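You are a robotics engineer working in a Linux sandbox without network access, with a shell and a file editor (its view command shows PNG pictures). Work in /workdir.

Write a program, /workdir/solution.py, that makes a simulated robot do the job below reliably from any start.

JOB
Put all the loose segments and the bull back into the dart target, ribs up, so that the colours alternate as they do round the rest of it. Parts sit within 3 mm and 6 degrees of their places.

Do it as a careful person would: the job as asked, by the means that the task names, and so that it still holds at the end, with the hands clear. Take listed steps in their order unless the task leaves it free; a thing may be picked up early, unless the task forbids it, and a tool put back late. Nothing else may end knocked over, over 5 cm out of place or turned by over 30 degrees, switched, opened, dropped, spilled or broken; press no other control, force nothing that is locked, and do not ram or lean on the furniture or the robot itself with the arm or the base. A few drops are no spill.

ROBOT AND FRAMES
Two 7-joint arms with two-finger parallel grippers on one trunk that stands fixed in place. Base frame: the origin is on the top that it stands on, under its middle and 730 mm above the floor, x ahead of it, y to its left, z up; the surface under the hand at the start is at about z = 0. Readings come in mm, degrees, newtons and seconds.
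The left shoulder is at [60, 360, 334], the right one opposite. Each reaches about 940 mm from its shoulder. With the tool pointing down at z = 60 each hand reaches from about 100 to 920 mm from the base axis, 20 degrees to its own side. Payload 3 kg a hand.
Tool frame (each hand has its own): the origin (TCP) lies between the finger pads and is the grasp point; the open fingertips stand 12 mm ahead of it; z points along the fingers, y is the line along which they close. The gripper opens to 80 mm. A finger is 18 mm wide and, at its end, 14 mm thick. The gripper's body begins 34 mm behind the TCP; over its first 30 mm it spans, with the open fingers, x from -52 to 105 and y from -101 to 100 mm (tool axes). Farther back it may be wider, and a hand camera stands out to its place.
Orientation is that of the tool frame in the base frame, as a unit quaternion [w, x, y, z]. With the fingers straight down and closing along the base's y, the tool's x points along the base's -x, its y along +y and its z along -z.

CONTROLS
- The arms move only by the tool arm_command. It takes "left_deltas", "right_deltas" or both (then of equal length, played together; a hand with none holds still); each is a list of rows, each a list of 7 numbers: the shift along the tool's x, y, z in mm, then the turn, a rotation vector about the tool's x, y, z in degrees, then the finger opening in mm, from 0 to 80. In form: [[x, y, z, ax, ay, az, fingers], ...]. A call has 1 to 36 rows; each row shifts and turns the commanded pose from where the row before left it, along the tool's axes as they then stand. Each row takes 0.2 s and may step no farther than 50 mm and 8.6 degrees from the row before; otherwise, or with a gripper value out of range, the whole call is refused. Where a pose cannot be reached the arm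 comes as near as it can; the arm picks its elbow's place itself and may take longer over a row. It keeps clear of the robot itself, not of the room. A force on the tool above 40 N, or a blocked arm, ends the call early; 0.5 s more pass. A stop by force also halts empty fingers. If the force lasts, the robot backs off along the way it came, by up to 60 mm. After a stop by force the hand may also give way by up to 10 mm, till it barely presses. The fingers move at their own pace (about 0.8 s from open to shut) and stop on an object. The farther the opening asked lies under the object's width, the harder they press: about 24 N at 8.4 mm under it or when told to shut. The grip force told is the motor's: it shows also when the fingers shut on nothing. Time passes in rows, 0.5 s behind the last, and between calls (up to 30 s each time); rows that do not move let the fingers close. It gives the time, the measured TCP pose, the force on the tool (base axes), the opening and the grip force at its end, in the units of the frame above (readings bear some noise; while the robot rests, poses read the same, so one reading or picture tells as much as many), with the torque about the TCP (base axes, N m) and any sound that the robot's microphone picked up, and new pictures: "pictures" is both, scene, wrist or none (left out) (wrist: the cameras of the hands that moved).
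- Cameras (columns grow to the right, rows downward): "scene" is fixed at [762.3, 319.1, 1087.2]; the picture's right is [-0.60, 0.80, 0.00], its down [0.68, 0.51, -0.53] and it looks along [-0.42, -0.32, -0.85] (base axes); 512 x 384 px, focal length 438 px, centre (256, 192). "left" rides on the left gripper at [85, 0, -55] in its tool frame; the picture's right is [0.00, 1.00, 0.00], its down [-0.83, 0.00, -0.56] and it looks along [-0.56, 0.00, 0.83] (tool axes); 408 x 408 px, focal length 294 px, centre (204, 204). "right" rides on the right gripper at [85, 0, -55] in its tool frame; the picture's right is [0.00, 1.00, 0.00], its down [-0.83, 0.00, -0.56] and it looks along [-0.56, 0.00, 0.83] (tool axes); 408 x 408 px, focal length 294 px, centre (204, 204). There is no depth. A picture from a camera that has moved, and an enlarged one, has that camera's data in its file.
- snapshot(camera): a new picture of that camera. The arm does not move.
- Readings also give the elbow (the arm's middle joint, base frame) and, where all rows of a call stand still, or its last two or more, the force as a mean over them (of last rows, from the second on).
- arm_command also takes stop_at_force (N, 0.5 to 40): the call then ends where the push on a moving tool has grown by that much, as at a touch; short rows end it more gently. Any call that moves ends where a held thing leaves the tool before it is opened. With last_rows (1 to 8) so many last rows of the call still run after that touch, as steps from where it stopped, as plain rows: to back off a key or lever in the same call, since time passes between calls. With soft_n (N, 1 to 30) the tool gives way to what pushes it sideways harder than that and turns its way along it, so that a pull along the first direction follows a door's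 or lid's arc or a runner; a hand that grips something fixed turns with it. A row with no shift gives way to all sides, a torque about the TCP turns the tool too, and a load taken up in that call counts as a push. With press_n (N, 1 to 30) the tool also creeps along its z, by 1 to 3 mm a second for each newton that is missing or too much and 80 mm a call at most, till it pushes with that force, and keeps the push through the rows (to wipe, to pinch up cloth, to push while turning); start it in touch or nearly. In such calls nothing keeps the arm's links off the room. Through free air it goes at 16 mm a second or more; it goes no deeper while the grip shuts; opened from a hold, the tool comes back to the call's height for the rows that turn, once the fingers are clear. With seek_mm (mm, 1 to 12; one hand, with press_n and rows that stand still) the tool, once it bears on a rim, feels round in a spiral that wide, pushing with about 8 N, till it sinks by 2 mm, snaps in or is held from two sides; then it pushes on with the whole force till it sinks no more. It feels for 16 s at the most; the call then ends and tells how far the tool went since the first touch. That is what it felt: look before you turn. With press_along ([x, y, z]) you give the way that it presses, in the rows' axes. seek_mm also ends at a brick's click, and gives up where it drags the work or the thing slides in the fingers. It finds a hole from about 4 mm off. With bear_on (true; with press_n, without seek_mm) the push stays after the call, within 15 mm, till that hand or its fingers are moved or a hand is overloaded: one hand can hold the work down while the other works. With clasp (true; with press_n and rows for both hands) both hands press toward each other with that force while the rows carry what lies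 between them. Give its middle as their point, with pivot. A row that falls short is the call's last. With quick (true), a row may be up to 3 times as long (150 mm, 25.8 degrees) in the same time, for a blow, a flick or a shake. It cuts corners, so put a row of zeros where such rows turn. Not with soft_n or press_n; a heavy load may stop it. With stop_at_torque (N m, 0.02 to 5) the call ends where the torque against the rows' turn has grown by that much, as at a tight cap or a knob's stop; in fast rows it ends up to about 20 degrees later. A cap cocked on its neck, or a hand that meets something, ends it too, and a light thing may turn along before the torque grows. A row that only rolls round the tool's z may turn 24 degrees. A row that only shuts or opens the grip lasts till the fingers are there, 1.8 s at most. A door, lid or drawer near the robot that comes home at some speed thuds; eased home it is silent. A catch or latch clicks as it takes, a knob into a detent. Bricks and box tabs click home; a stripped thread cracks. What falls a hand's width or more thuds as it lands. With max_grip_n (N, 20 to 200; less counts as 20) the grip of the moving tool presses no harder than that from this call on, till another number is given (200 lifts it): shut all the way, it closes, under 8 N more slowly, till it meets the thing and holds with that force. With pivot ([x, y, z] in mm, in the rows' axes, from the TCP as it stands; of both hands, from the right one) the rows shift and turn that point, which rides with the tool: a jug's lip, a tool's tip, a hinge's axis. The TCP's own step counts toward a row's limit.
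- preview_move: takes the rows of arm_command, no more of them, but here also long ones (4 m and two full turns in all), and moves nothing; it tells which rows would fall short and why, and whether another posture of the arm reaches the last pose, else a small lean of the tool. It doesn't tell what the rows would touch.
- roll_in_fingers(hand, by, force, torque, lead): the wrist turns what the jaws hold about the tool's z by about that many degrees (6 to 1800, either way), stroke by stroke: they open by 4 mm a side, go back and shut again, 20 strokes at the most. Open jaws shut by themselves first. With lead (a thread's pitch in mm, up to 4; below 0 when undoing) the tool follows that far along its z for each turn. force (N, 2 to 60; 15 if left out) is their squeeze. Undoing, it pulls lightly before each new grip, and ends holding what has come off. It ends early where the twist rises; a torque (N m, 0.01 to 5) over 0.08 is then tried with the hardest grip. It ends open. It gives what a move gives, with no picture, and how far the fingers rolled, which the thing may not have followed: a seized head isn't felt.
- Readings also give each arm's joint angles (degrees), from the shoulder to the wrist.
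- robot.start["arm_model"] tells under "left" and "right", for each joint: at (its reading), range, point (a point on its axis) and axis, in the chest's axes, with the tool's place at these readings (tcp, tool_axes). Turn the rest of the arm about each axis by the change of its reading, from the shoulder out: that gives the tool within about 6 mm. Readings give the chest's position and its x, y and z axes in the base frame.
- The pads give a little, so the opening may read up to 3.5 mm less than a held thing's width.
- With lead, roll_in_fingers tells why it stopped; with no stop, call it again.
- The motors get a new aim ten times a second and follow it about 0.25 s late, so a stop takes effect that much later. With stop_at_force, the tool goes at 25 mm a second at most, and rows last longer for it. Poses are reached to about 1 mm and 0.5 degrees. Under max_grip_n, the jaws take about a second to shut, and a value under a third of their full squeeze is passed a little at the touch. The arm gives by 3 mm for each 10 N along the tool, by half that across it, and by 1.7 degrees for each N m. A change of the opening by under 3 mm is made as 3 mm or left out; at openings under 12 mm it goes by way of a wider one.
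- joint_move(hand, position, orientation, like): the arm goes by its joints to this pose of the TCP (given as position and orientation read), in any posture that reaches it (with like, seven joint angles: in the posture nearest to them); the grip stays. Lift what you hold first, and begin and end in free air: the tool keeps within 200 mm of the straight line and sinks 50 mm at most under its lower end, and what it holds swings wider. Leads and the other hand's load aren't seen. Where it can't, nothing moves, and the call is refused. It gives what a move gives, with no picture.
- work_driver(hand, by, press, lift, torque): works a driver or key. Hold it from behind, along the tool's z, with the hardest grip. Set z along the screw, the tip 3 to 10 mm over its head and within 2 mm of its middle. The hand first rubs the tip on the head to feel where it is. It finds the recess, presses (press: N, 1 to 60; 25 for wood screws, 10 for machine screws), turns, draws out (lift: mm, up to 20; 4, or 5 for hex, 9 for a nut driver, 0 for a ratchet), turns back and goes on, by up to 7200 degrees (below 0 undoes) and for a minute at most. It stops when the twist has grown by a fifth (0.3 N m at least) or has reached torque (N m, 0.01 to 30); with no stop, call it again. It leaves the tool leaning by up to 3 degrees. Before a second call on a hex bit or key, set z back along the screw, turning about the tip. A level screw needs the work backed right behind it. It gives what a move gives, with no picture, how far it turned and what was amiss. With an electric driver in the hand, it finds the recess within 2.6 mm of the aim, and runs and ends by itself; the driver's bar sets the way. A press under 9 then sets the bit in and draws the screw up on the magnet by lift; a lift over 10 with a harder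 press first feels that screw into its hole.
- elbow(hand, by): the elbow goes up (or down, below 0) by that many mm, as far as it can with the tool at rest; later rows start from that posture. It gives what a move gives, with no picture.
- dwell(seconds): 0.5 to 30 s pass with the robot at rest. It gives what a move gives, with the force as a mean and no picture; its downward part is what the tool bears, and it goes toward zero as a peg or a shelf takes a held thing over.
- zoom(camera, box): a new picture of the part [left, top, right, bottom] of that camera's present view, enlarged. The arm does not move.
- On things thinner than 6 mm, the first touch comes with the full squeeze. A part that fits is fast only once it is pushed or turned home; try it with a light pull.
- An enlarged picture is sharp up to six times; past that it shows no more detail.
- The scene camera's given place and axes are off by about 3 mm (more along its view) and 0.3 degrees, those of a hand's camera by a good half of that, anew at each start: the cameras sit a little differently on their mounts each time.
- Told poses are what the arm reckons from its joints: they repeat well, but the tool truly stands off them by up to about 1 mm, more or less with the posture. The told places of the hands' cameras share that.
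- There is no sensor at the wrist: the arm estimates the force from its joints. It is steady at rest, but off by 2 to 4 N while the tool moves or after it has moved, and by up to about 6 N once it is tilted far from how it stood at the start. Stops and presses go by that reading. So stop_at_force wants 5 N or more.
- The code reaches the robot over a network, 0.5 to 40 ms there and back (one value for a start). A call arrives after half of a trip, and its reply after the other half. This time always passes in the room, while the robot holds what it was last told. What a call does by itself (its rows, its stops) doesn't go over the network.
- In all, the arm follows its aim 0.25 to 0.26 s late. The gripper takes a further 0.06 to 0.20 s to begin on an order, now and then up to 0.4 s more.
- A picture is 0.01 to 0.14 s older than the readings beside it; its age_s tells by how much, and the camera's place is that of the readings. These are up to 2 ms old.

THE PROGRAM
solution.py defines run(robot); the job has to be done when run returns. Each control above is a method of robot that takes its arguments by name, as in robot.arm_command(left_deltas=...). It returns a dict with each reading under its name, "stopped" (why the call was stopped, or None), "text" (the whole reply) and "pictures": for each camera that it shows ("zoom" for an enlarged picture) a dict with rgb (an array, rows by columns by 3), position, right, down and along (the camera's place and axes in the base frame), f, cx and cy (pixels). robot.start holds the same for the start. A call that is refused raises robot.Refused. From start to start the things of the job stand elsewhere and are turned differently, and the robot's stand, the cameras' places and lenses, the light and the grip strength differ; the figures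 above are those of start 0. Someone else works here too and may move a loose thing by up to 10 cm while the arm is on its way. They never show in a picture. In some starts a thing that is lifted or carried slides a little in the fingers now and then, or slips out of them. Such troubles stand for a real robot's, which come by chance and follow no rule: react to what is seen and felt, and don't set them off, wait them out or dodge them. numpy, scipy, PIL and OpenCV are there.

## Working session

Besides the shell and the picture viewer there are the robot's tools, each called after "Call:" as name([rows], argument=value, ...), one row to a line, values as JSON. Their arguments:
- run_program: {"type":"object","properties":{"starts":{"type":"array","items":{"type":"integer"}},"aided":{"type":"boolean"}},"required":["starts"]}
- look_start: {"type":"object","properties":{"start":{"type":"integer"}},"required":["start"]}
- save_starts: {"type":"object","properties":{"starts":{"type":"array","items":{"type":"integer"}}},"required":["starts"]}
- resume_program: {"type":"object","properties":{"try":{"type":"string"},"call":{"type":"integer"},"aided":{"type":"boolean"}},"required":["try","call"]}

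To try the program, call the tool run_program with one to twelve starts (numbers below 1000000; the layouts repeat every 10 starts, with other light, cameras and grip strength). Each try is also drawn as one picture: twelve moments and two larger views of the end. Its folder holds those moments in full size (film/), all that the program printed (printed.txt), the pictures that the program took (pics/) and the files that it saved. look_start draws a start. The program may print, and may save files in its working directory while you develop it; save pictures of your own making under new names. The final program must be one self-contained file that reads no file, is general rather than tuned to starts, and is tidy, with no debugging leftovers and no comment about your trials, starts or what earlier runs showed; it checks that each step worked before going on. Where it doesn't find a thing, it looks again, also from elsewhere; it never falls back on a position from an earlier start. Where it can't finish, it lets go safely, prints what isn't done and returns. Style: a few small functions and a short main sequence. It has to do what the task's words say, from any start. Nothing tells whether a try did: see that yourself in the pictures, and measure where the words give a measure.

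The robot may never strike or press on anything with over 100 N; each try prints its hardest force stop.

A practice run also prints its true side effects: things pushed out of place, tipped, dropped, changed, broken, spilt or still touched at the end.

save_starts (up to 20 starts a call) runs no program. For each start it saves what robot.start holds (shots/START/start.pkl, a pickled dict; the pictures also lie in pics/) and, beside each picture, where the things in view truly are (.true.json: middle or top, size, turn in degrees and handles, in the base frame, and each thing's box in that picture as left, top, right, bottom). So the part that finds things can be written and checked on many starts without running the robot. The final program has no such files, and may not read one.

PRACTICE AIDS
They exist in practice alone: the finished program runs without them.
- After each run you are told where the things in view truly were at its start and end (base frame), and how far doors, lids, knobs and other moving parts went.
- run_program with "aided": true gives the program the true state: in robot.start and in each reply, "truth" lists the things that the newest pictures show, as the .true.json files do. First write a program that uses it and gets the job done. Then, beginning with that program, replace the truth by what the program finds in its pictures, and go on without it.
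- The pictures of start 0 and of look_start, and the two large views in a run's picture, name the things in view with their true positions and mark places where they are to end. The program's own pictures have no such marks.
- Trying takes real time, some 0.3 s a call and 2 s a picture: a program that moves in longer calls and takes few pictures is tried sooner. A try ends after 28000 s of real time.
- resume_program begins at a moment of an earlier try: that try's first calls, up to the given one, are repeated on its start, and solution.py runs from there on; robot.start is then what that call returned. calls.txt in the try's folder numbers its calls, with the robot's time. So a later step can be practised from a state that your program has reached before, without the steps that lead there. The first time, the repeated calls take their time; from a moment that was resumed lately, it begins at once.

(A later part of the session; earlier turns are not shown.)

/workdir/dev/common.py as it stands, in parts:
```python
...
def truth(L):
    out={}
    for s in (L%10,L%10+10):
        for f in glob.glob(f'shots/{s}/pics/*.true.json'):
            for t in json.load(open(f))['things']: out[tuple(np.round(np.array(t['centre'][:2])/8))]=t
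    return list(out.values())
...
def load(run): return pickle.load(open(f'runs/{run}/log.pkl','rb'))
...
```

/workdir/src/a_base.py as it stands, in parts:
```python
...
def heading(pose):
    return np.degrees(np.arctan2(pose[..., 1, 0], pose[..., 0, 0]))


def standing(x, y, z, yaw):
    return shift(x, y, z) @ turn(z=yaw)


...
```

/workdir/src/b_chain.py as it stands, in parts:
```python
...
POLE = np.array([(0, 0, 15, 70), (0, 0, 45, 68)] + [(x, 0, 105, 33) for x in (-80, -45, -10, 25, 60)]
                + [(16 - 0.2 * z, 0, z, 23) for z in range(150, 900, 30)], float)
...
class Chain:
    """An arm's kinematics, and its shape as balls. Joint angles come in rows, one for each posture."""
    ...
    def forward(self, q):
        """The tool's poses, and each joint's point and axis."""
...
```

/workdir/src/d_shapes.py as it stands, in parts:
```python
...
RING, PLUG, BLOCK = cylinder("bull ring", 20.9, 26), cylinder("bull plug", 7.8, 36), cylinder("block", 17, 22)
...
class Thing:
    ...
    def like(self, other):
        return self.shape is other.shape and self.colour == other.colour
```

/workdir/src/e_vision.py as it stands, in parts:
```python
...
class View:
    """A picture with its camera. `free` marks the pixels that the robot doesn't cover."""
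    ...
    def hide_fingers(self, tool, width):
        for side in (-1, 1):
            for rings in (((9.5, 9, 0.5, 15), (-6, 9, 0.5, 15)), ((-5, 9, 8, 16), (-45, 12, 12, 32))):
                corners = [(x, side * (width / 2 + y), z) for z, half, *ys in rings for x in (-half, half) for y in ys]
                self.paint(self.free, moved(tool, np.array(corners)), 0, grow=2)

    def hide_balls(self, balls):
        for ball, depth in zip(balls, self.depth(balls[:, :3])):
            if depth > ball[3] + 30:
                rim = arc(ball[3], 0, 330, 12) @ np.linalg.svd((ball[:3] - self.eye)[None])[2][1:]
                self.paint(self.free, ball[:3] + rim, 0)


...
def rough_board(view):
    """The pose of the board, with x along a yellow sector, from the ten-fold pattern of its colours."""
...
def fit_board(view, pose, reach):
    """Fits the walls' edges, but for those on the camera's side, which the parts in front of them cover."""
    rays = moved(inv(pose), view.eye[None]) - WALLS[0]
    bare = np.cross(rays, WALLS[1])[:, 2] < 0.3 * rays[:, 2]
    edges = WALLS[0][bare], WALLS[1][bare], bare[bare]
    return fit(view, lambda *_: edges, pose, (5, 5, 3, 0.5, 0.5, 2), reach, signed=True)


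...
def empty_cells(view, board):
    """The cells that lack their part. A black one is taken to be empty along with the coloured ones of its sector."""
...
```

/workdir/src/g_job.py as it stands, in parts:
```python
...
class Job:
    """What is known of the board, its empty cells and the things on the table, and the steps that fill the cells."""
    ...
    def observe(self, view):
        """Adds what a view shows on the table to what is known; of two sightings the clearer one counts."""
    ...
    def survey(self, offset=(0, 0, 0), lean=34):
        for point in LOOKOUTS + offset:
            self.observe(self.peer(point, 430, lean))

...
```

```bash
cd /workdir; cat src/f_plan.py src/g_job.py; cat dev/debug.py dev/common.py dev/show.py
```

```text
# ---------------------------------------------------------------- planning

LIFT = 48                                          # a part is carried this far over where it stands
UP = shift(z=LIFT)
LEANS, STEEP_LEANS = (0, 13, 26, -13, -21), (0, 20, 40, 50, 56, -13, -26)


@dataclass
class Grasp:
    """A way to hold a part by its top, with the fingertips just clear of what lies round it."""
    shape: Shape
    yaw: float
    lean: float
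    back: float = 0.0                              # how far toward the rib's end, as a share of its length

    def __post_init__(self):
        corner = 9 * np.sign(self.lean)
        back = corner * (1 - abs(self.lean) / 45) + self.back * self.shape.span(self.yaw)
        self.tool = (turn(z=self.yaw) @ shift(-back, 0, self.shape.height - 9) @ pointing_down(0, self.lean)
                     @ shift(corner, 0, -12))
        self.width = self.shape.span(self.yaw + 90)
        self.cost = abs(self.lean) / 13 + 8 * self.back + (0 if self.shape.round else abs((self.yaw + 45) % 90 - 45) / 8)


@dataclass
class Move:
    """A part's way to a cell, or to a spot on the table from which it can be taken to one."""
    cost: float
    arm: Arm
    part: Thing
    grasp: Grasp
    goal: Thing
    postures: tuple                                # over the part and over the goal


class Relief:
    """How high things stand on the table, with some room round them, but for the rib of the part to be taken."""

    def __init__(self, board, things, part):
        self.heights = np.zeros((ROOM[1] - ROOM[0])[::-1], np.uint8)
        prisms = [(board, arc(RIM, 0, 355, 72), WALL_TOP + 2), (board, arc(LONG.seat + 8, 0, 355, 72), CELL_FLOOR + RIB_TOP)]
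        prisms += [(thing.pose, outline, high) for thing in things
                   for outline, _, high in thing.shape.prisms[:-1 if thing is part else None]]
        for pose, outline, high in sorted(prisms, key=lambda prism: prism[2]):
            outline = (moved(pose, at_height(outline, 0))[:, :2] - ROOM[0]).round().astype(np.int32)
            cv2.fillPoly(self.heights, [outline], high)
            cv2.polylines(self.heights, [outline], True, high, 9)

    def room(self, poses, points):
        """For each pose the least height of its points over what stands there."""
        points = moved(poses, points)
        x, y = np.moveaxis((np.clip(points[..., :2], ROOM[0], ROOM[1] - 1) - ROOM[0]).astype(int), -1, 0)
        return (points[..., 2] - self.heights[y, x]).min(-1)

    def admits(self, poses, grasp):
        tools = poses @ grasp.tool
        return (self.room(tools, UNDERSIDE) > 3) & (self.room(tools, finger_points(grasp.width + 12)) > 0.5)


def reach(arm, things, grasps, relief=None):
    """For each thing and grasp the strain of the arm, and its posture over the thing."""
    poses = np.array([thing.pose for thing in things])
    tools = poses[:, None] @ [grasp.tool for grasp in grasps]
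    free = norm(tools[..., :2, 3] - arm.shoulder[:2], axis=-1) < 900
    if relief:
        free &= np.transpose([relief.admits(poses, grasp) for grasp in grasps])
    strain, q = np.full(free.shape, np.inf), np.zeros((*free.shape, 7))
    if free.any():
        strain[free], q[free] = arm.postures(tools[free], LIFT)
    return strain, q


def cheapest(arms, part, grasps, goals, relief, onward=None):
    """The easiest move of a part to one of the goals. `onward` says how hard it is to go on from each, if it's no cell."""
    moves = []
    for arm in arms:
        strain, above = reach(arm, [part], grasps, relief)
        strain = strain[0] + [grasp.cost + 10 * part.failed.count((arm, grasp)) for grasp in grasps]
        usable = [index for index in np.argsort(strain)[:None if onward is None else 8] if np.isfinite(strain[index])]
        if usable and goals:
            more, q = reach(arm, goals, [grasps[index] for index in usable], None if onward is None else relief)
            total = strain[usable] + more + (0 if onward is None else onward[:, None])
            goal, best = np.unravel_index(total.argmin(), total.shape)
            moves.append(Move(total[goal, best], arm, part, grasps[usable[best]], goals[goal],
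                              (above[0, usable[best]], q[goal, best])))
    return min((move for move in moves if np.isfinite(move.cost)), key=lambda move: move.cost, default=None)


def fitting_grasps(shape):
    return [Grasp(shape, yaw, lean) for yaw in shape.grips for lean in LEANS]


def direct_move(arms, part, cells, relief):
    return cheapest(arms, part, fitting_grasps(part.shape), cells, relief)


def relay_move(arms, part, cells, relief, spots):
    """A move, with any grasp, to a spot from which one of the arms can take the part to a cell."""
    shape = part.shape
    spots = [Thing(shape, part.colour, standing(*spot, 0, yaw)) for spot in spots
             for yaw in range(0, 360, 45 if shape.round else 30)]
    onward = np.full(len(spots), np.inf)
    for arm in arms:
        grasps = fitting_grasps(shape)
        last = reach(arm, cells, grasps)[0].min(0) + [grasp.cost for grasp in grasps]
        best = [index for index in np.argsort(last)[:4] if np.isfinite(last[index])]
        if best and spots:
            onward = np.minimum(onward, (reach(arm, spots, [grasps[index] for index in best], relief)[0] + last[best]).min(1))
    onward += [(apart(spot.pose, part.pose) + apart(spot.pose, cells[0].pose)) / 300 for spot in spots]
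    good = np.flatnonzero(np.isfinite(onward))
    grasps = [Grasp(shape, yaw, lean, back) for yaw in range(0, 360, 15) for lean in STEEP_LEANS for back in (0, 0.25)]
    return cheapest(arms, part, grasps, [spots[index] for index in good], relief, onward[good])


# ---------------------------------------------------------------- the job

LOOKOUTS = np.array([(x, side * y, 0) for side in (1, -1) for x, y in ((150, 580), (460, 540), (460, 170), (150, 150))])


class Job:
    """What is known of the board, its empty cells and the things on the table, and the steps that fill the cells."""

    def __init__(self, robot):
        self.robot, self.arms = robot, (Arm(robot, "left"), Arm(robot, "right"))
        self.arms[0].other, self.arms[1].other = self.arms[::-1]
        self.board, self.cells, self.things, self.spots = None, [], [], []
        self.random = np.random.default_rng(0)

    def park(self):
        for arm in sorted(self.arms, key=lambda arm: abs(arm.pose[1, 3])):
            arm.park()

    def peer(self, point, distance, lean=34):
        """A picture of a point by whichever arm gets there, or None."""
        for arm in self.arms[::1 if point[1] > 0 else -1]:
            try:
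                return arm.peer(point, distance, lean)
            except Trouble as trouble:
                print(trouble)

    def find_board(self):
        guess = rough_board(View(self.robot.snapshot(camera="scene")["pictures"]["scene"]))[0]
        for point in [guess[:3, 3], *LOOKOUTS]:
            for _ in range(2):
                view = self.peer(point, 470)
                pose, strength = rough_board(view) if view else (None, 0)
                if strength < 1500:
                    break
                if apart(pose, shift(*point)) < 30:
                    pose, found = fit_board(view, pose, 4)
                    if found > 0.3:
                        self.board = standing(*pose[:2, 3], 0, heading(pose))
                        self.cells = empty_cells(view, pose)
                        for cell in self.cells:
                            cell.pose = self.board @ inv(pose) @ cell.pose
                        return self.observe(view)
                point = pose[:3, 3]
        raise Trouble("the target wasn't found")

    def observe(self, view):
        """Adds what a view shows on the table to what is known; of two sightings the clearer one counts."""
        for seen in things_on_table(view, self.board) if view else []:
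            known = [thing for thing in self.things if thing.colour == seen.colour and norm(thing.middle - seen.middle) < 22]
            if not known:
                self.things.append(seen)
            elif seen.score > known[0].score:
                known[0].shape, known[0].pose, known[0].score = seen.shape, seen.pose, seen.score

    def survey(self, offset=(0, 0, 0), lean=34):
        for point in LOOKOUTS + offset:
            self.observe(self.peer(point, 430, lean))

    def cells_for(self, part):
        turns = range(0, 360, 45) if part.shape.round else [0]
        return [Thing(cell.shape, cell.colour, cell.pose @ turn(z=yaw)) for cell in self.cells if cell.like(part) for yaw in turns]

    def spots_for(self, part):
        """Places where parts stood and nothing else is near now."""
        others = [thing.middle[:2] for thing in self.things if thing is not part]
        return [spot for spot in self.spots + [part.pose[:2, 3]] if norm(spot - self.board[:2, 3]) > RIM + 60
                and all(norm(spot - other) > 90 for other in others)]

    def next_move(self):
        """Free-standing parts go first, to make room, and the plug last, since it stands out over the rest."""
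        feet = np.array([arm.shoulder[:2] for arm in self.arms] + [(0, 0)])
        parts = [thing for thing in self.things if self.cells_for(thing) and len(thing.failed) < 8]
        parts.sort(key=lambda part: (len(part.failed), -norm(feet - part.middle[:2], axis=1).min()))
        for group in ([part for part in parts if part.shape is not PLUG], [part for part in parts if part.shape is PLUG]):
            for relay in (False, True):
                for part in group:
                    facts = self.arms, part, self.cells_for(part), Relief(self.board, self.things, part)
                    move = relay_move(*facts, self.spots_for(part)) if relay else direct_move(*facts)
                    if move:
                        return move
        return None

    def confirm(self, move):
        """Looks at the part from close by, and tells whether it's still as the move has it."""
        part, planned = move.part, move.part.pose
        part.score = 0
        self.observe(move.arm.view())
        if not part.score:
            self.observe(self.peer(part.middle, 330))
            if not part.score:
                self.things.remove(part)
            return False
        return (part.shape is move.grasp.shape and apart(part.pose, planned) < 8 and norm(turn_of(inv(planned) @ part.pose)) < 10
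                and Relief(self.board, self.things, part).admits(part.pose, move.grasp))

    def pick(self, move):
        arm, part, grasp = move.arm, move.part, move.grasp
        arm.travel(move.postures[0], UP @ part.pose @ grasp.tool)
        if not self.confirm(move):
            raise Trouble("the part isn't as it was seen before")
        goal = part.pose @ grasp.tool
        if not arm.slide(UP @ goal, grasp.width + 12):
            raise Trouble("the hand doesn't get over the part")
        arm.touch(goal)
        if norm(arm.pose[:3, 3] - goal[:3, 3]) > 3:
            raise Trouble("the fingers don't get down to the part")
        arm.grip(0)
        if not 4 < arm.width < grasp.width + 4:
            raise Trouble("the fingers don't hold the part")
        arm.load = moved(inv(grasp.tool), np.vstack(part.shape.corners))
        self.things.remove(part)
        if not arm.slide(UP @ goal):
            raise Trouble("the part wasn't lifted")
        return self.in_hand(arm, arm.view(), part.shape, inv(grasp.tool))

    def in_hand(self, arm, view, shape, held):
        """The pose of the held part in the tool's frame."""
        pose, found = fit(view, shape.edges, arm.pose @ held, (0.7, 0.7, 0.5, 0.5, 0.5, 1), 1.5)
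        if arm.width < 4 or found < 0.2:
            raise Trouble("the part isn't seen in the fingers")
        return inv(arm.pose) @ pose

    def insert(self, move, held):
        arm, shape = move.arm, move.part.shape
        for _ in range(3):
            view = arm.view()
            self.in_hand(arm, view, shape, held)
            for corners in shape.corners:
                view.paint(view.free, moved(arm.pose @ held, corners), 0, grow=5)
            board, found = fit_board(view, self.board, 6)
            goal = board @ inv(self.board) @ move.goal.pose @ inv(held)
            if found < 0.25 or not arm.slide(shift(z=30) @ goal):
                raise Trouble("the part can't be set over its cell")
            arm.touch(goal)
            if 2 < arm.pose[2, 3] - goal[2, 3] < BODY + 3:
                arm.seek()
            if arm.pose[2, 3] - goal[2, 3] < 6 and arm.width > 4:
                return
            arm.slide(shift(z=goal[2, 3] + LIFT - arm.pose[2, 3]) @ arm.pose)
        raise Trouble("the part doesn't go into its cell")

    def set_down(self, arm, part, pose, grasp):
        goal = pose @ grasp.tool
        arm.touch(shift(z=-3) @ goal)
        if norm(arm.pose[:3, 3] - goal[:3, 3]) > 6:
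            raise Trouble("the part doesn't get down to the table")
        part.pose = pose
        self.things.append(part)
        self.release(arm)

    def release(self, arm, rise=LIFT, opening=80):
        arm.load = arm.load[:0]
        arm.grip(min(80, max(arm.width + 7, 14)))
        arm.slide(shift(z=rise) @ arm.pose)
        arm.grip(opening)

    def tamp(self, move):
        """Lets go of a part in its cell and presses on it with shut fingers, to feel whether it's home."""
        arm, home = move.arm, (move.goal.pose @ move.grasp.tool)[2, 3] + 9
        self.release(arm, 18, 0)
        arm.touch(shift(z=home - 6 - arm.pose[2, 3]) @ arm.pose)
        print("      tamp", round(arm.pose[2, 3] - home, 1))
        seated = arm.pose[2, 3] < home + 2
        arm.slide(shift(z=LIFT - 9) @ arm.pose)
        arm.grip(80)
        return seated

    def carry_out(self, move):
        arm, part = move.arm, move.part
        origin = part.pose[:2, 3]
        held = self.pick(move)
        arm.travel(move.postures[1], UP @ move.goal.pose @ move.grasp.tool)
        if apart(move.goal.pose, self.board) > RIM:
            self.set_down(arm, part, move.goal.pose, move.grasp)
        else:
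            self.insert(move, held)
            if not self.tamp(move):
                print("not seated?")
            self.cells = [cell for cell in self.cells if not (cell.like(part) and apart(cell.pose, move.goal.pose) < 1)]
        self.spots.append(origin)

    def recover(self, move):
        """Takes a part that is still held back to where it stood, and frees the hand."""
        arm = move.arm
        move.part.failed.append((arm, move.grasp))
        if len(arm.load) and arm.width > 4:
            arm.slide(shift(z=max(0, LIFT - moved(arm.pose, arm.load)[:, 2].min())) @ arm.pose)
            arm.travel(move.postures[0], UP @ move.part.pose @ move.grasp.tool)
            self.set_down(arm, move.part, move.part.pose, move.grasp)
        elif arm.opening < 80:
            self.release(arm)

    def fill_cells(self):
        for _ in range(80):
            move = self.next_move()
            if not move:
                return
            try:
                self.carry_out(move)
            except Trouble as trouble:
                print(f"{move.part}: {trouble}")
                self.recover(move)


def run(robot):
    job = Job(robot)
    try:
        job.park()
        job.find_board()
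        for offset, lean in (((0, 0, 0), 34), ((70, 90, 0), 20), ((70, -90, 0), 45)):
            if job.cells:
                job.survey(offset, lean)
                job.fill_cells()
        job.park()
    except Trouble as trouble:
        print(trouble)
    for cell in job.cells:
        print("not done:", cell)


# ======== dev only
import pickle, time
np.set_printoptions(precision=1, suppress=True, linewidth=200)
LOG = []
_calls = [0]
def _wrap(cls, name, after=None, before=None):
    f = getattr(cls, name)
    def g(self, *a, **k):
        if before: before(self, *a)
        r = f(self, *a, **k)
        if after: after(self, r, *a)
        return r
    setattr(cls, name, g)
def _6(p): return np.r_[p[:3, 3], turn_of(p)]
_note = Arm.note
def note(self, reply):
    _note(self, reply); self.reply = reply; _calls[0] += reply is not self.robot.start
    s = reply.get("stopped")
    if s and not any(w in s for w in ("it sank and bears", "changed by as much")): print("    STOP", round(reply["time"]), s[:150], self.pose[:3, 3], self.width)
    for line in reply.get("text", "").split("\n"):
        if "sound" in line.lower() or "thud" in line: print("    SOUND", line[:120])
Arm.note = note
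_vi = View.__init__
def vi(self, picture):
    _calls[0] += 1; _vi(self, picture); self.n = len(LOG); LOG.append(dict(picture=picture, fits=[]))
View.__init__ = vi
_wrap(Arm, "view", lambda a, v: LOG[v.n].update(arm=a.name, tool=a.pose, width=a.width, q=a.q, camera=v.camera))
_wrap(Job, "find_board", lambda j, r: (print("board", _6(j.board), len(j.cells)), LOG[0].update(board=j.board)))
_wrap(Job, "survey", lambda j, r, *a: print("survey", len([t for t in j.things if t.shape is not BLOCK]), "parts", len([t for t in j.things if t.shape is BLOCK]), "blocks", [str(t) for t in j.things if t.score < .35]))
_wrap(Job, "carry_out", before=lambda j, m: print(f"\n[{len(LOG)} t{m.arm.reply['time']:.0f}] {m.part} {m.arm.name} y{m.grasp.yaw} l{m.grasp.lean} b{m.grasp.back} c{m.cost:.1f} ->", m.goal.pose[:3, 3], "RELAY" * int(m.goal.pose[2, 3] < 3), "call", _calls[0]))
_fit, _state = fit, {}
def fit(view, edges, pose, spread, reach, signed=False):
    r = _fit(view, edges, pose, spread, reach, signed)
    if spread[0] not in (2, 3):
        LOG[view.n]["fits"].append((getattr(edges, "__self__", None) and edges.__self__.name, pose, r[0], r[1]))
        if VERBOSE: print("  fit", view.n, "board" if signed else "part", _6(inv(pose) @ r[0])[:3 if signed else 6], round(r[1], 2), end='')
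    return r
def _touched(a, r, goal): _state["goal"] = goal; VERBOSE and print("  touch", (a.pose - goal)[:3, 3], a.width, end='')
_wrap(Arm, "touch", _touched)
_wrap(Arm, "seek", lambda a, r: VERBOSE and print("  SEEK", (a.pose - _state["goal"])[:3, 3], end=''))
_run = run
def run(robot):
    t = time.time()
    try: _run(robot)
    finally: pickle.dump(LOG, open("log.pkl", "wb")); print("wall", round(time.time() - t), "cpu", round(time.process_time()))
VERBOSE = True
import pickle,json,glob,time,sys,os
exec(''.join(open(f).read() for f in sorted(glob.glob('src/*.py'))))
np.set_printoptions(precision=2,suppress=True,linewidth=200)
def truth(L):
    out={}
    for s in (L%10,L%10+10):
        for f in glob.glob(f'shots/{s}/pics/*.true.json'):
            for t in json.load(open(f))['things']: out[tuple(np.round(np.array(t['centre'][:2])/8))]=t
    return list(out.values())
def draw(view,items,scale=1):
    im=cv2.resize(np.clip(view.rgb*(150/max(60,np.percentile(view.rgb,85))),0,255).astype(np.uint8),None,fx=scale,fy=scale,interpolation=cv2.INTER_CUBIC)
    for pts,col in items:
        for u in view.project(pts[view.lookup(view.free,pts)>0]): cv2.circle(im,tuple(np.round((u+.5)*scale-.5).astype(int).tolist()),0 if scale<2 else 1,col,-1)
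    return im
def sheet(ims,n,name='pics/a.png'):
    ims=list(ims)
    while len(ims)%n: ims.append(ims[0]*0)
    cv2.imwrite(name,np.vstack([np.hstack(ims[i:i+n]) for i in range(0,len(ims),n)])[...,::-1])
def load(run): return pickle.load(open(f'runs/{run}/log.pkl','rb'))
def view_of(e):
    v=View(e['picture'])
    if 'camera' in e: v.place(e['camera'])
    if 'tool' in e: v.hide_fingers(e['tool'],e['width'])
    return v
exec(open('dev/common.py').read())
L=pickle.load(open(f'runs/{sys.argv[1]}/log.pkl','rb')); S={s.name:s for s in (NARROW,SHORT,WIDE,LONG,RING,PLUG)}
ims=[]
for n in map(int,sys.argv[2:]):
    e=L[n]; v=View(e['picture']); items=[]
    if 'camera' in e: v.place(e['camera'])
    if 'tool' in e: v.hide_fingers(e['tool'],e['width'])
    for name,p0,p1,sc in e['fits']:
        if name: items+=[(moved(p0,S[name].edges(v,p0)[0]),(0,255,255)),(moved(p1,S[name].edges(v,p1)[0]),(255,0,255))]
    im=draw(v,items,2)
    m=cv2.resize(v.free,None,fx=2,fy=2); im[(cv2.dilate(m,np.ones((3,3)))-m)>0]=(255,255,255)
    im=im[200:740,140:680].copy() if e['fits'] else cv2.resize(im,(540,540),interpolation=cv2.INTER_AREA); cv2.putText(im,str(n),(4,20),0,.7,(255,255,255),2); ims.append(im)
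sheet(ims,3)
```

```bash
cd /workdir; ls runs; ls runs/014_start1 runs/014_start1/film; ls start0/pics; python - <<'E'
import json
t=json.load(open('shots/1/pics/000_scene.true.json'))
print(t.keys()); 
for x in t['things'][:6]: print(x)
E
```

```text
002_start1
003_start0
004_start0
005_start1
006_start0
007_start0
008_start0
009_start0
010_start0
011_start10
011_start11
011_start12
011_start13
011_start14
011_start15
011_start16
011_start17
011_start18
011_start19
012_start0
013_start0
014_start1
014_start2
014_start3
014_start4
014_start5
runs/014_start1:
calls.txt
film
film.png
log.pkl
pics
printed.txt
solution.py

runs/014_start1/film:
00_0s.png
01_33s.png
02_70s.png
03_122s.png
04_173s.png
05_249s.png
06_355s.png
07_487s.png
08_632s.png
09_782s.png
10_915s.png
11_1016s.png
000_left.json
000_left.png
000_right.json
000_right.png
000_scene.json
000_scene.png
dict_keys(['time_s', 'things'])
{'name': 'narrow segment', 'centre': [339.0, 291.0, 13.0], 'size': [30.0, 79.0, 26.0], 'yaw': -95.0, 'tilt': 0, 'foot_top_z': [0.0, 26.0], 'box': [377, 141, 400, 155]}
{'name': 'short ring segment', 'centre': [496.0, -574.0, 13.0], 'size': [35.0, 16.0, 26.0], 'yaw': -92.0, 'tilt': 0, 'foot_top_z': [0.0, 26.0], 'box': [284, 339, 297, 356]}
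{'name': 'wide segment', 'centre': [22.0, 111.0, 13.0], 'size': [53.0, 53.0, 26.0], 'yaw': -169.0, 'tilt': 0, 'foot_top_z': [0.0, 26.0], 'box': [277, 135, 292, 148]}
{'name': 'long ring segment', 'centre': [288.0, 127.0, 13.0], 'size': [58.0, 17.0, 26.0], 'yaw': -20.0, 'tilt': 0, 'foot_top_z': [0.0, 26.0], 'box': [345, 159, 360, 172]}
{'name': 'narrow segment', 'centre': [278.0, -505.0, 13.0], 'size': [30.0, 79.0, 26.0], 'yaw': 83.0, 'tilt': 0, 'foot_top_z': [0.0, 26.0], 'box': [221, 272, 247, 295]}
{'name': 'short ring segment', 'centre': [257.0, -449.0, 13.0], 'size': [35.0, 16.0, 26.0], 'yaw': 178.0, 'tilt': 0, 'foot_top_z': [0.0, 26.0], 'box': [235, 261, 248, 274]}
```

View /workdir/start0/pics/000_scene.png

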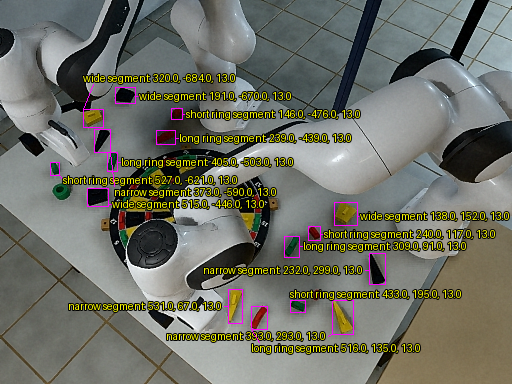

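```bash
cd /workdir; cut -c1-330 runs/014_start1/printed.txt | head -90
```

```text
  fit 1 board [-0.1 -0.4  1.7] 0.67board [ 350.  -141.4    0.     0.     0.     9. ] 18
survey 18 parts 4 blocks []

[10 t53] green short ring segment at 496, -575 right y90 l13 b0.0 c1.9 -> [247.5 -89.3   8. ]  call 40
  touch [ 0.4 -0.3  0.1] 19.8  fit 11 part [-0.1  0.2 -0.8 -0.4  0.1  0. ] 0.86  fit 12 part [-0.1  0.1 -0.1 -0.2  0.1  0.2] 0.75  fit 12 board [0.6 1.2 1. ] 0.81  touch [0.6 0.3 9.7] 7.0  SEEK [-0.3  0.8 -1.6]  touch [0.3 0.2 6.5] 0.0      tamp 0.5

[13 t36] red long ring segment at 466, 200 left y0 l0 b0.0 c0.0 -> [ 164.3 -112.1    8. ]  call 62
  touch [-0.  -0.4 -0.1] 32.0  fit 14 part [ 0.6 -0.  -1.  -0.1  0.3 -0.2] 0.78  fit 15 part [ 0.2  0.1  0.1 -0.   0.2 -0.2] 0.74  fit 15 board [0.3 2.3 1.4] 0.79  touch [-0.2 -0.3  0.1] 19.2  touch [ 0.  -0.5  6.2] 0.0      tamp 0.2

[16 t90] black wide segment at 434, -432 right y90 l26 b0.0 c4.0 -> [ 200.3 -117.8    8. ]  call 84
black wide segment at 434, -432: the part isn't as it was seen before

[18 t131] black wide segment at 473, -497 right y90 l26 b0.0 c3.4 -> [ 200.3 -117.8    8. ]  call 94
  touch [ 0.  -0.3 -0.1] 35.8  fit 19 part [-0.   0.3 -0.4 -0.1 -0.   0.2] 0.92    STOP 144 stopped (right hand): the held thing left the tool; the commanded pose is now the measured one [ 361.  -198.1   84.3] 0.0
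black wide segment at 473, -497: the right arm was stopped on its way

[20 t124] yellow narrow segment at 383, 143 left y90 l0 b0.0 c0.9 -> [ 274.4 -153.4    8. ]  call 107
  touch [ 0.1 -0.   0.6] 35.8  fit 21 part [-0.5  0.5 -0.6 -0.5 -0.1  0.1] 0.83  fit 22 part [ 0.1  0.8  0.2  0.1  0.3 -0.2] 0.74  fit 22 board [0.1 1.5 0.8] 0.75  touch [0.6 0.2 0.4] 23.0  touch [-0.4 -0.2  6.1] 0.0      tamp 0.1

[23 t152] green bull ring at 207, -704 right y90 l13 b0.0 c1.3 -> [ 350.  -141.4    8. ]  call 129
  touch [-0.5 -0.4  0.3] 53.8  fit 24 part [-0.1  0.4 -1.   0.  -0.  -0. ] 0.79    STOP 203 stopped (right hand): the held thing left the tool; the commanded pose is now the measured one [ 278.8 -661.9   80.4] 0.0
green bull ring at 207, -704: the right arm was stopped on its way

[25 t206] yellow wide segment at 317, -579 right y270 l-21 b0.0 c2.1 -> [215.  -72.7   8. ]  call 145
  touch [-0.1 -0.3  0.7] 36.5  fit 26 part [ 0.1 -1.6 -0.8  0.2  0.2 -0.9] 0.87  fit 27 part [-0.3 -0.3 -0.   0.1  0.2  0.1] 0.79  fit 27 board [1.4 2.3 1. ] 0.64  touch [ 0.2  0.6 13.5] 23.0  SEEK [-1.4 -0.6 -0.5]  touch [0.1 0.4 6.3] 0.0      tamp 0.3

[28 t188] green long ring segment at 289, 127 left y90 l13 b0.0 c2.1 -> [ 164.3 -170.9    8. ]  call 166
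  touch [-0.4 -0.6 -0.9] 20.2  fit 29 part [-0.2 -0.6 -0.1 -0.2  0.2  0.1] 0.84  fit 30 part [ 0.   0.4  0.5 -0.3  0.1  0.2] 0.68  fit 30 board [0.3 1.1 0.8] 0.83  touch [-0.6  0.3 11. ] 7.0  SEEK [-1.  -0.  -1.7]  touch [ 0.2 -0.5  6.1] 0.0      tamp 0.1

[31 t294] yellow wide segment at 351, 248 left y270 l13 b0.0 c2.5 -> [ 200.3 -165.2    8. ]  call 188
yellow wide segment at 351, 248: the part isn't as it was seen before

[33 t249] yellow narrow segment at 350, 290 right y270 l-13 b0.0 c1.8 -> [ 281.8 -106.7    8. ]  call 194
  touch [-0.3 -0.4  0.3] 35.8  fit 34 part [-0.4  0.2 -0.3  0.1  0.3 -0. ] 0.82  fit 35 part [-0.  -0.7  0.2 -0.2  0.3  0.2] 0.77  fit 35 board [1.4 2.4 0.7] 0.69  touch [-0.2  0.  13.3] 23.0  SEEK [-1.5 -1.4  5.7]  touch [ 0.5  0.6 12.6] 0.0      tamp 6.6
not seated?

[36 t342] green long ring segment at 329, -434 right y180 l26 b0.0 c8.7 -> [182.4 -56.1   8. ]  call 217
  touch [ 0.  -0.2  0.8] 32.3  fit 37 part [ 0.7 -0.  -0.5  0.  -0.5 -0.3] 0.81  fit 38 part [-0.2 -0.  -0.1  0.1 -0.1 -0.2] 0.82  fit 38 board [1.4 1.6 1.5] 0.78  touch [-0.7  0.2 10.3] 18.9  SEEK [-3.5  0.7 -1.2]  touch [0.2 0.  6.4] 0.0      tamp 0.4

[39 t375] black narrow segment at 67, 200 right y270 l-21 b0.0 c5.6 -> [ 274.4 -129.5    8. ]  call 237
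  touch [ 0.2 -0.1  0.5] 36.2  fit 40 part [-0.4 -0.1 -0.2  0.  -0.1 -0. ] 0.8  fit 41 part [-0.1  0.1 -0.6 -0.2  0.5  0. ] 0.72  fit 41 board [1.2 2.5 0.5] 0.63  touch [-0.2  0.1 14.2] 23.0  SEEK [-0.6 -1.9 -0.1]  touch [0.1 0.6 6.3] 0.0      tamp 0.3

[42 t409] black narrow segment at 266, -503 right y0 l40 b0 c7.3 -> [383.4 142.6   0. ] RELAY call 261
  touch [-0.4 -0.2 -0.2] 20.5  fit 43 part [-0.4  0.1 -0.4 -0.   0.1  0.4] 0.89  touch [-0.4 -0.2  2.9] 7.0
[44 t307] black narrow segment at 383, 143 left y90 l0 b0.0 c0.5 -> [ 281.8 -176.2    8. ]  call 278
  touch [0.2 0.2 0.7] 35.8  fit 45 part [-0.4  0.3 -0.7 -0.3  0.2 -0. ] 0.75  fit 46 part [ 0.1  0.  -0.2 -0.1  0.1 -0.4] 0.65  fit 46 board [0.  1.2 0.9] 0.7  touch [-0.5  0.4 11.6] 23.0  SEEK [-1.1  1.6 -1.2]  touch [ 0.2 -0.4  6.1] 0.0      tamp 0.1

[47 t447] red short ring segment at 256, -451 right y270 l50 b0 c7.7 -> [383.4 142.6   0. ] RELAY call 303
  touch [0.8 0.2 0.1] 20.2  fit 48 part [ 0.1 -0.8 -0.2  0.1  0.  -0.2] 0.83  touch [ 0.  -0.9  3.1] 7.4
[49 t492] red short ring segment at 383, 143 left y90 l0 b0.0 c0.5 -> [ 247.5 -193.7    8. ]  call 322
  touch [-0.2  0.3  0. ] 19.8  fit 50 part [-0.2 -0.3  0.  -0.   0.  -1. ] 0.52  fit 51 part [ 0.1  0.4 -0.1 -0.1  0.  -1. ] 0.46  fit 51 board [0.5 1.2 0.6] 0.66  touch [-0.6  1.1 15.2] 6.7  SEEK [-0.4  1.9  2.3]  touch [-0.2 -0.5  6.2] 0.0      tamp 0.2

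[52 t523] green short ring segment at 210, 211 right y90 l0 b0 c2.2 -> [383.4 142.6   0. ] RELAY call 347
green short ring segment at 210, 211: the part isn't as it was seen before

[54 t582] black wide segment at 112, -563 right y270 l50 b0 c8.5 -> [383.4 142.6   0. ] RELAY call 360
  touch [-0.3 -0.2  0.5] 35.8  fit 55 part [ 0.1 -0.6 -1.  -0.  -0.1  0.2] 0.94  touch [-0.3 -0.6  3.5] 23.0
[56 t593] black wide segment at 383, 143 left y270 l0 b0.0 c0.5 -> [ 200.3 -117.8    8. ]  call 381
  touch [-0.1  0.6  0.6] 35.5  fit 57 part [ 0.   0.2 -1.  -0.3  0.  -0.2] 0.92  fit 58 part [-0.2 -0.6  0.1  0.3  0.   0.1] 0.81  fit 58 board [0.8 2.5 1.3] 0.66  touch [ 0.2 -1.  -0.3] 23.0  touch [ 0.4 -0.8  6.3] 0.0      tamp 0.3

[59 t632] red short ring segment at 171, 185 right y180 l0 b0 c2.2 -> [383.4 142.6   0. ] RELAY call 405
  touch [-0.2  0.1  0.6] 32.0  fit 60 part [-0.2 -0.  -0.  -0.  -0.1 -0. ] 0.87  touch [0.  0.3 3.5] 19.2
[61 t667] red short ring segment at 383, 143 left y270 l0 b0.0 c0.5 -> [ 236.4 -123.5    8. ]  call 422
  touch [0.3 0.1 0.4] 20.5  fit 62 part [-0.2  0.  -0.7 -0.   0.1  0.5] 0.69  fit 63 part [ 0.1 -0.6  0.1  0.   0.1  0.7] 0.68  fit 63 board [0.7 2.  0.7] 0.66  touch [ 0.2  0.1 12.8] 7.0  SEEK [ 0.  -1.  -1.4]  touch [-0.1  0.2  6. ] 0.0      tamp 0.0

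[64 t696] green short ring segment at 203, 252 right y0 l0 b0 c3.5 -> [465.9 200.5   0. ] RELAY call 446
  touch [ 0.4 -0.6  0.1] 32.3  fit 65 part [-0.9 -0.  -0.4 -0.1  0.2 -0.2] 0.87  touch [0.2 0.4 3.5] 19.2
[66 t738] green short ring segment at 466, 200 left y270 l0 b0.0 c0.0 -> [ 236.4 -159.5    8. ]  call 465
  touch [-0.2  0.6  0. ] 20.2  fit 67 part [ 0.1  0.  -0.4 -0.2  0.   1. ] 0.71  fit 68 part [-0.  -0.3 -0.2 -0.1  0.2  1. ] 0.67  fit 68 board [0.3 1.8 1. ] 0.65  touch [-0.  -0.9  0. ] 7.0  touch [ 0.2 -0.9  6.1] 0.0      tamp 0.1

[69 t771] red long ring segment at 94, -483 right y60 l56 b0 c17.1 -> [383.4 142.6   0. ] RELAY call 488
  touch [-0.3  0.7 18.5] 29.1red long ring segment at 95, -482: the fingers don't get down to the part

[70 t819] red long ring segment at 95, -482 right y60 l56 b0.25 c17.9 -> [383.4 142.6   0. ] RELAY call 500
  touch [ 0.1 -0.1 -0.6] 29.1  fit 71 part [ 0.5  0.2  0.  -0.   0.1  0.5] 0.14red long ring segment at 95, -482: the part isn't seen in the fingers
  touch [-0.4  0.2  2.3] 7.0
[72 t840] red long ring segment at 95, -482 right y75 l56 b0.25 c18.4 -> [383.4 142.6   0. ] RELAY call 513
red long ring segment at 93, -477: the part isn't as it was seen before

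[73 t846] red long ring segment at 93, -477 right y90 l56 b0 c15.0 -> [383.4 142.6   0. ] RELAY call 515
  touch [-0.1  0.5 -0.4] 19.5  fit 74 part [ 0.  -0.3 -0.3 -0.  -0.  -0.1] 0.78  touch [ 1.2 -0.4  3.2] 7.4
[75 t807] red long ring segment at 383, 143 left y180 l0 b0.0 c1.3 -> [ 182.5 -226.8    8. ]  call 532
  touch [ 0.6 -0.1  0.2] 32.0  fit 76 part [-0.   0.4  0.2 -0.  -0.3 -0.3] 0.71  fit 77 part [-0.2 -0.2 -0.3  0.1  0.4 -0. ] 0.78  fit 77 board [0.9 1.6 1. ] 0.75  touch [-0.3 -0.4  0.3] 19.2  touch [0.6 0.  6.2] 0.0      tamp 0.2

[78 t885] red bull plug at 252, 262 right y180 l13 b0.0 c1.2 -> [ 350.  -141.4    8. ]  call 556
  touch [0.2 0.1 0.6] 27.8  fit 79 part [-0.3  0.1 -0.6  0.2 -1.   0.2] 0.78  fit 80 part [-0.4  0.1  0.2  0.1  0.2  0.1] 0.78  fit 80 board [0.2 1.  0.7] 0.64  touch [0.2 0.3 0.1] 14.7  touch [0.5 0.2 6.2] 0.0      tamp 0.2
survey 2 parts 4 blocks []

[89 t984] green bull ring at 273, -668 right y135 l13 b0.0 c1.3 -> [ 350.  -141.4    8. ]  call 606
  touch [ 0.3 -0.2 -0. ] 54.1  fit 90 part [-0.3  0.1 -0.6 -0.  -0.1 -0.1] 0.74  fit 91 part [-0.2  0.2  0.3 -0.4 -0.4 -0.1] 0.68  fit 91 board [0.4 1.1 0.8] 0.59  touch [ 0.7 -0.7 30.5] 40.0  fit 92 part [-0.1  0.1  0.3 -0.6 -0.4 -0.2] 0.69  fit 92 board [0.4 0.9 0.8] 0.58  touch [-0.3  0.3 30.4] 40.0  fit 93 part [-0.1  0.1  0
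```

```bash
cd /workdir; cat dev/survey.py dev/crops.py; python - <<'E'
exec(open('dev/common.py').read())
for L in range(10):
    T=truth(L); print(L,len(T),[ (t['name'][:5],int(t['centre'][0]),int(t['centre'][1])) for t in T if t['centre'][2]<15 and 'segment' in t['name'] or 'bull' in t['name']])
E
```

```text
exec(open('dev/common.py').read())
good=[];bad=[]
for s in map(int,sys.argv[1:]):
    P=pickle.load(open(f'runs/011_start{s}/survey.pkl','rb')); d=pickle.load(open(f'shots/{s}/start.pkl','rb'))
    ch={h:Chain(d,h) for h in('left','right')}; T=truth(s); t0=time.time()
    B,m=rough_board(View(P.pop('scene')[0])); views={}
    for k,(p,ql,qr) in P.items():
        v=View(p); h='left' if k[1]>0 else 'right'; v.hide_fingers(ch[h].forward(ql if h=='left' else qr)[0][0],80)
        v.hide_balls(np.vstack([ch['left'].foot,ch['right'].foot,POLE])); views[k]=v
    v=views[460,170 if B[1,3]>0 else -170]; B1,m1=rough_board(v); B2,sc=fit_board(v,B1,4)
    print(s,B[:2,3],round(m),B1[:2,3],round(m1),B2[:3,3],turn_of(B2),round(sc,2)); ims=[]; seen={}; extra=[]
    for k,v in views.items():
        th=things_on_table(v,B2)
        for t in th:
            c=moved(t.pose,t.shape.middle[None])[0]; g=min(T,key=lambda g:norm(c[:2]-g['centre'][:2])); e=norm(c[:2]-g['centre'][:2])
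            if t.shape is BLOCK: extra.append('B%d/%d'%(heading(turn(z=np.degrees(np.arctan2(*(c-B2[:3,3])[1::-1])))),apart(t.pose,B2)))
            elif e<12 and g['name'].split()[-1 if t.shape.round else 0] in t.shape.name:
                dy=(heading(t.pose)-g['yaw']-90+180)%360-180; seen.setdefault(id(g),[]).append((t.score,e,0 if t.shape.round else dy,t.colour,*t.failed))
            else: extra.append('%s %s %.2f(%.2f %.2f %.2f)@%d,%d%s'%(t.colour,t.shape.name.split()[-1 if t.shape.round else 0],t.score,*t.failed,*c[:2],'!!' if e<12 else '')) if not (t.shape.round and t.score>.3 and e>12) else None
        ims.append(draw(v,[(moved(t.pose,t.shape.edges(v,t.pose)[0]),(255,0,255)) for t in th]))
    b=[max(x) for x in seen.values()]
    print('  found',len(b),'min score %.2f'%min(x[0] for x in b),'max e %.1f'%max(x[1] for x in b),'yaw errs',sorted(int(abs(x[2])) for x in b)[-3:],'worst',np.array(min(min(x) for x in seen.values())[4:]),'%.1fs'%(time.time()-t0))
    print('  ',sorted(set(x for x in extra if x[0]=='B'))[:0],[x for x in extra if x[0]!='B'],[ (g['name'],g['centre']) for g in T if id(g) not in seen and min(norm(np.subtract(g['centre'],h['centre'])) if id(h) in seen else 99 for h in T)>5],len([x for x in extra if x[0]=='B']))
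sheet(ims,4)
exec(open('dev/common.py').read())
ims=[]
for s in map(int,sys.argv[1:]):
    P=pickle.load(open(f'runs/011_start{s}/survey.pkl','rb')); d=pickle.load(open(f'shots/{s}/start.pkl','rb'))
    ch={h:Chain(d,h) for h in('left','right')}; T=truth(s)
    B,m=rough_board(View(P.pop('scene')[0])); views={}
    for k,(p,ql,qr) in P.items():
        v=View(p); h='left' if k[1]>0 else 'right'; v.hide_fingers(ch[h].forward(ql if h=='left' else qr)[0][0],80)
        v.hide_balls(np.vstack([ch['left'].foot,ch['right'].foot,POLE])); views[k]=v
    v=views[460,170 if B[1,3]>0 else -170]; B1,m1=rough_board(v); B2,sc=fit_board(v,B1,4)
    for k,v in views.items():
        for t in things_on_table(v,B2):
            if t.shape is BLOCK: continue
            c=moved(t.pose,t.shape.middle[None])[0]; g=min(T,key=lambda g:norm(c[:2]-g['centre'][:2])); e=norm(c[:2]-g['centre'][:2])
            true=e<12 and g['name']==t.shape.name
            dy=(heading(t.pose)-g['yaw']-90+180)%360-180
            if (true and (t.score<.22 or abs(dy)>8)) or (not true and t.score>.13 and not t.shape.round):
                u=v.project(c); cr=lambda im:cv2.resize(cv2.getRectSubPix(im,(68,68),tuple(u)),None,fx=3,fy=3,interpolation=cv2.INTER_CUBIC)
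                a=cr(draw(v,[])); b=cr((np.dstack([v.tints[t.colour]*v.free]*3)*255).astype(np.uint8))
                for p in v.project(moved(t.pose,t.shape.edges(v,t.pose)[0])): cv2.circle(b,tuple(np.round((p-u+34)*3-.5).astype(int).tolist()),1,(255,0,255),-1)
                cv2.putText(a,'%d %s %.2f %d'%(s,'T' if true else 'F',t.score,dy),(2,14),0,.5,(0,255,255),1)
                ims.append(np.hstack([a,b]))
sheet(ims[:24],4)
0 18 [('narro', 393, 293), ('short', 527, -621), ('wide ', 138, 152), ('long ', 309, 91), ('narro', 373, -590), ('short', 145, -476), ('wide ', 515, -447), ('long ', 239, -439), ('narro', 531, 67), ('short', 433, 195), ('wide ', 320, -684), ('long ', 405, -503), ('narro', 232, 299), ('short', 240, 117), ('wide ', 190, -670), ('long ', 516, 135), ('narro', 393, 292), ('long ', 404, -503)]
1 17 [('narro', 339, 291), ('short', 496, -574), ('wide ', 22, 111), ('long ', 288, 127), ('narro', 278, -505), ('short', 257, -449), ('wide ', 433, -430), ('long ', 94, -483), ('narro', 375, 144), ('short', 202, 250), ('wide ', 318, -578), ('long ', 329, -434), ('narro', 57, 197), ('short', 172, 184), ('wide ', 113, -563), ('long ', 465, 200), ('bull ', 207, -703)]
2 16 [('narro', 241, 186), ('short', 469, -639), ('wide ', 114, 153), ('long ', 309, 87), ('narro', 345, -554), ('short', 251, -440), ('wide ', 530, -461), ('long ', 223, -519), ('narro', 551, 97), ('short', 396, 211), ('wide ', 326, -640), ('long ', 387, -471), ('narro', 219, 304), ('short', 107, 40), ('wide ', 186, -655), ('long ', 458, 59)]
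3 17 [('narro', 192, 190), ('short', 452, -508), ('wide ', 74, 155), ('long ', 290, 141), ('narro', 296, -516), ('short', 202, -412), ('wide ', 400, -446), ('long ', 204, -514), ('narro', 398, 132), ('short', 284, 220), ('wide ', 284, -624), ('long ', 274, -394), ('narro', 261, 316), ('short', 168, 91), ('wide ', 194, -628), ('long ', 348, 209), ('bull ', 554, -535)]
4 16 [('narro', 415, 265), ('short', 544, -658), ('wide ', 116, 31), ('long ', 338, 85), ('narro', 369, -549), ('short', 310, -438), ('wide ', 467, -544), ('long ', 276, -570), ('narro', 434, 73), ('short', 261, 134), ('wide ', 323, -657), ('long ', 200, -415), ('narro', 104, 218), ('short', 189, -12), ('wide ', 82, -546), ('long ', 486, 166)]
5 16 [('narro', 267, 609), ('short', 462, -187), ('wide ', 162, 512), ('long ', 185, 388), ('narro', 340, -216), ('short', 120, 10), ('wide ', 480, -79), ('long ', 210, -166), ('narro', 466, 478), ('short', 282, 475), ('wide ', 180, -297), ('long ', 297, -92), ('narro', 107, 627), ('short', 256, 404), ('wide ', -22, -215), ('long ', 413, 541)]
6 16 [('narro', 414, 298), ('short', 490, -569), ('wide ', 168, 164), ('long ', 332, 94), ('narro', 334, -545), ('short', 177, -340), ('wide ', 485, -480), ('long ', 230, -544), ('narro', 510, 93), ('short', 260, 99), ('wide ', 333, -632), ('long ', 279, -464), ('narro', 204, 298), ('short', 121, 71), ('wide ', 121, -524), ('long ', 477, 198)]
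7 16 [('narro', 361, 248), ('short', 540, -551), ('wide ', 61, 221), ('long ', 253, 53), ('narro', 327, -575), ('short', 128, -485), ('wide ', 495, -429), ('long ', 182, -583), ('narro', 444, 83), ('short', 248, 166), ('wide ', 289, -668), ('long ', 385, -461), ('narro', 46, 116), ('short', 98, 43), ('wide ', 179, -670), ('long ', 473, 156)]
8 16 [('narro', 246, 267), ('short', 434, -577), ('wide ', 98, 238), ('long ', 287, 207), ('narro', 308, -424), ('short', 178, -285), ('wide ', 466, -383), ('long ', 145, -445), ('narro', 413, 203), ('short', 414, 286), ('wide ', 366, -545), ('long ', 238, -353), ('narro', 275, 405), ('short', 99, 56), ('wide ', 185, -542), ('long ', 499, 266)]
9 16 [('narro', 236, 143), ('short', 634, -577), ('wide ', 145, 17), ('long ', 389, 93), ('narro', 379, -533), ('short', 245, -474), ('wide ', 519, -445), ('long ', 206, -575), ('narro', 540, 45), ('short', 332, 181), ('wide ', 287, -622), ('long ', 365, -458), ('narro', 231, 297), ('short', 283, 52), ('wide ', 53, -600), ('long ', 454, 185)]
```

```bash
cd /workdir; cat > dev/scenes.py <<'E'
exec(open('dev/common.py').read())
out={}
for s in range(10,20):
    P=pickle.load(open(f'runs/011_start{s}/survey.pkl','rb')); d=pickle.load(open(f'shots/{s}/start.pkl','rb'))
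    ch={h:Chain(d,h) for h in('left','right')}
    B,m=rough_board(View(P.pop('scene')[0])); views={}
    for k,(p,ql,qr) in P.items():
        v=View(p); h='left' if k[1]>0 else 'right'; v.hide_fingers(ch[h].forward(ql if h=='left' else qr)[0][0],80)
        v.hide_balls(np.vstack([ch['left'].foot,ch['right'].foot,POLE])); views[k]=v
    v=views[460,170 if B[1,3]>0 else -170]; B1,m1=rough_board(v); B2,sc=fit_board(v,B1,4)
    class R: start=d
    j=Job(R); j.board=standing(*B2[:2,3],0,heading(B2)); cells=empty_cells(v,B2)
    for c in cells: c.pose=j.board@inv(B2)@c.pose
    for v in views.values(): j.observe(v)
    out[s-10]=dict(board=j.board,cells=[(c.shape.name,c.colour,c.pose) for c in cells],things=[(c.shape.name,c.colour,c.pose) for c in j.things])
    print(s,len(cells),len([t for t in j.things if t.shape is not BLOCK]),len(j.things),[str(t) for t in j.things if t.shape in (RING,PLUG)], [len([t for t in j.things if t.like(c)])-len([t for t in cells if t.like(c)]) for c in cells])
pickle.dump(out,open('dev/scenes.pkl','wb'))
E
python dev/scenes.py; ls runs/014_start3/film; python - <<'E'
import pickle
d=pickle.load(open('/workdir/shots/0/start.pkl','rb'))
print(d['arm_model']['left'])
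E
```

```text
10 18 18 22 ['red bull plug at 388, 218', 'green bull ring at 567, -536'] [0, 0, 0, 0, 0, 0, 0, 0, 0, 0, 0, 0, 0, 0, 0, 0, 0, 0]
11 18 18 22 ['red bull plug at 251, 259', 'green bull ring at 209, -701'] [0, 0, 0, 0, 0, 0, 0, 0, 0, 0, 0, 0, 0, 0, 0, 0, 0, 0]
12 18 18 22 ['red bull plug at 593, 251', 'green bull ring at 462, -545'] [0, 0, 0, 0, 0, 0, 0, 0, 0, 0, 0, 0, 0, 0, 0, 0, 0, 0]
13 18 18 22 ['red bull plug at 413, 86', 'green bull ring at 554, -532'] [0, 0, 0, 0, 0, 0, 0, 0, 0, 0, 0, 0, 0, 0, 0, 0, 0, 0]
14 18 18 22 ['red bull plug at 239, 331', 'green bull ring at 171, -640'] [0, 0, 0, 0, 0, 0, 0, 0, 0, 0, 0, 0, 0, 0, 0, 0, 0, 0]
15 18 18 22 ['red bull plug at 280, 540', 'green bull ring at 252, -254'] [0, 0, 0, 0, 0, 0, 0, 0, 0, 0, 0, 0, 0, 0, 0, 0, 0, 0]
16 18 17 21 ['red bull plug at 239, 42'] [-1, 0, 0, 0, 0, 0, 0, 0, 0, 0, 0, 0, 0, 0, 0, 0, 0, 0]
17 18 18 22 ['red bull plug at 468, 216', 'green bull ring at 205, -487'] [0, 0, 0, 0, 0, 0, 0, 0, 0, 0, 0, 0, 0, 0, 0, 0, 0, 0]
18 18 19 23 ['red bull plug at 542, 178', 'green bull ring at 480, -471'] [0, 0, 0, 0, 0, 0, 1, 0, 0, 0, 0, 0, 0, 0, 1, 0, 0, 0]
19 18 18 22 ['red bull plug at 555, 192', 'green bull ring at 551, -530'] [0, 0, 0, 0, 0, 0, 0, 0, 0, 0, 0, 0, 0, 0, 0, 0, 0, 0]
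00_0s.png
01_31s.png
02_67s.png
03_103s.png
04_154s.png
05_217s.png
06_274s.png
07_382s.png
08_530s.png
09_656s.png
10_769s.png
11_853s.png
{'at': [20.36, 22.49, 7.85, 96.04, -3.41, 61.72, 29.23], 'range': [[-164.0, 164.0], [-99.0, 99.0], [-164.0, 164.0], [6.0, 174.0], [-164.0, 164.0], [-33.0, 179.0], [-209.0, 119.0]], 'point': [[60.0, 360.0, 0.0], [60.0, 360.0, 0.0], [173.3, 317.9, 292.0], [240.2, 281.1, 260.7], [571.7, 101.2, 151.2], [571.7, 101.2, 151.2], [648.5, 58.2, 44.2]], 'axis': [[0.0, 0.0, -1.0], [0.348, 0.9375, 0.0], [-0.3587, 0.1331, -0.9239], [0.463, 0.8848, -0.0522], [-0.7683, 0.43, 0.4741], [0.4885, 0.8726, 0.0002], [0.0002, -0.0003, 1.0]], 'slides': [False, False, False, False, False, False, False], 'tcp': [648.5, 58.2, -55.8], 'tool_axes': [[-1.0, 0.0002, 0.0002], [0.0002, 1.0, 0.0003], [-0.0002, 0.0003, -1.0]]}
```

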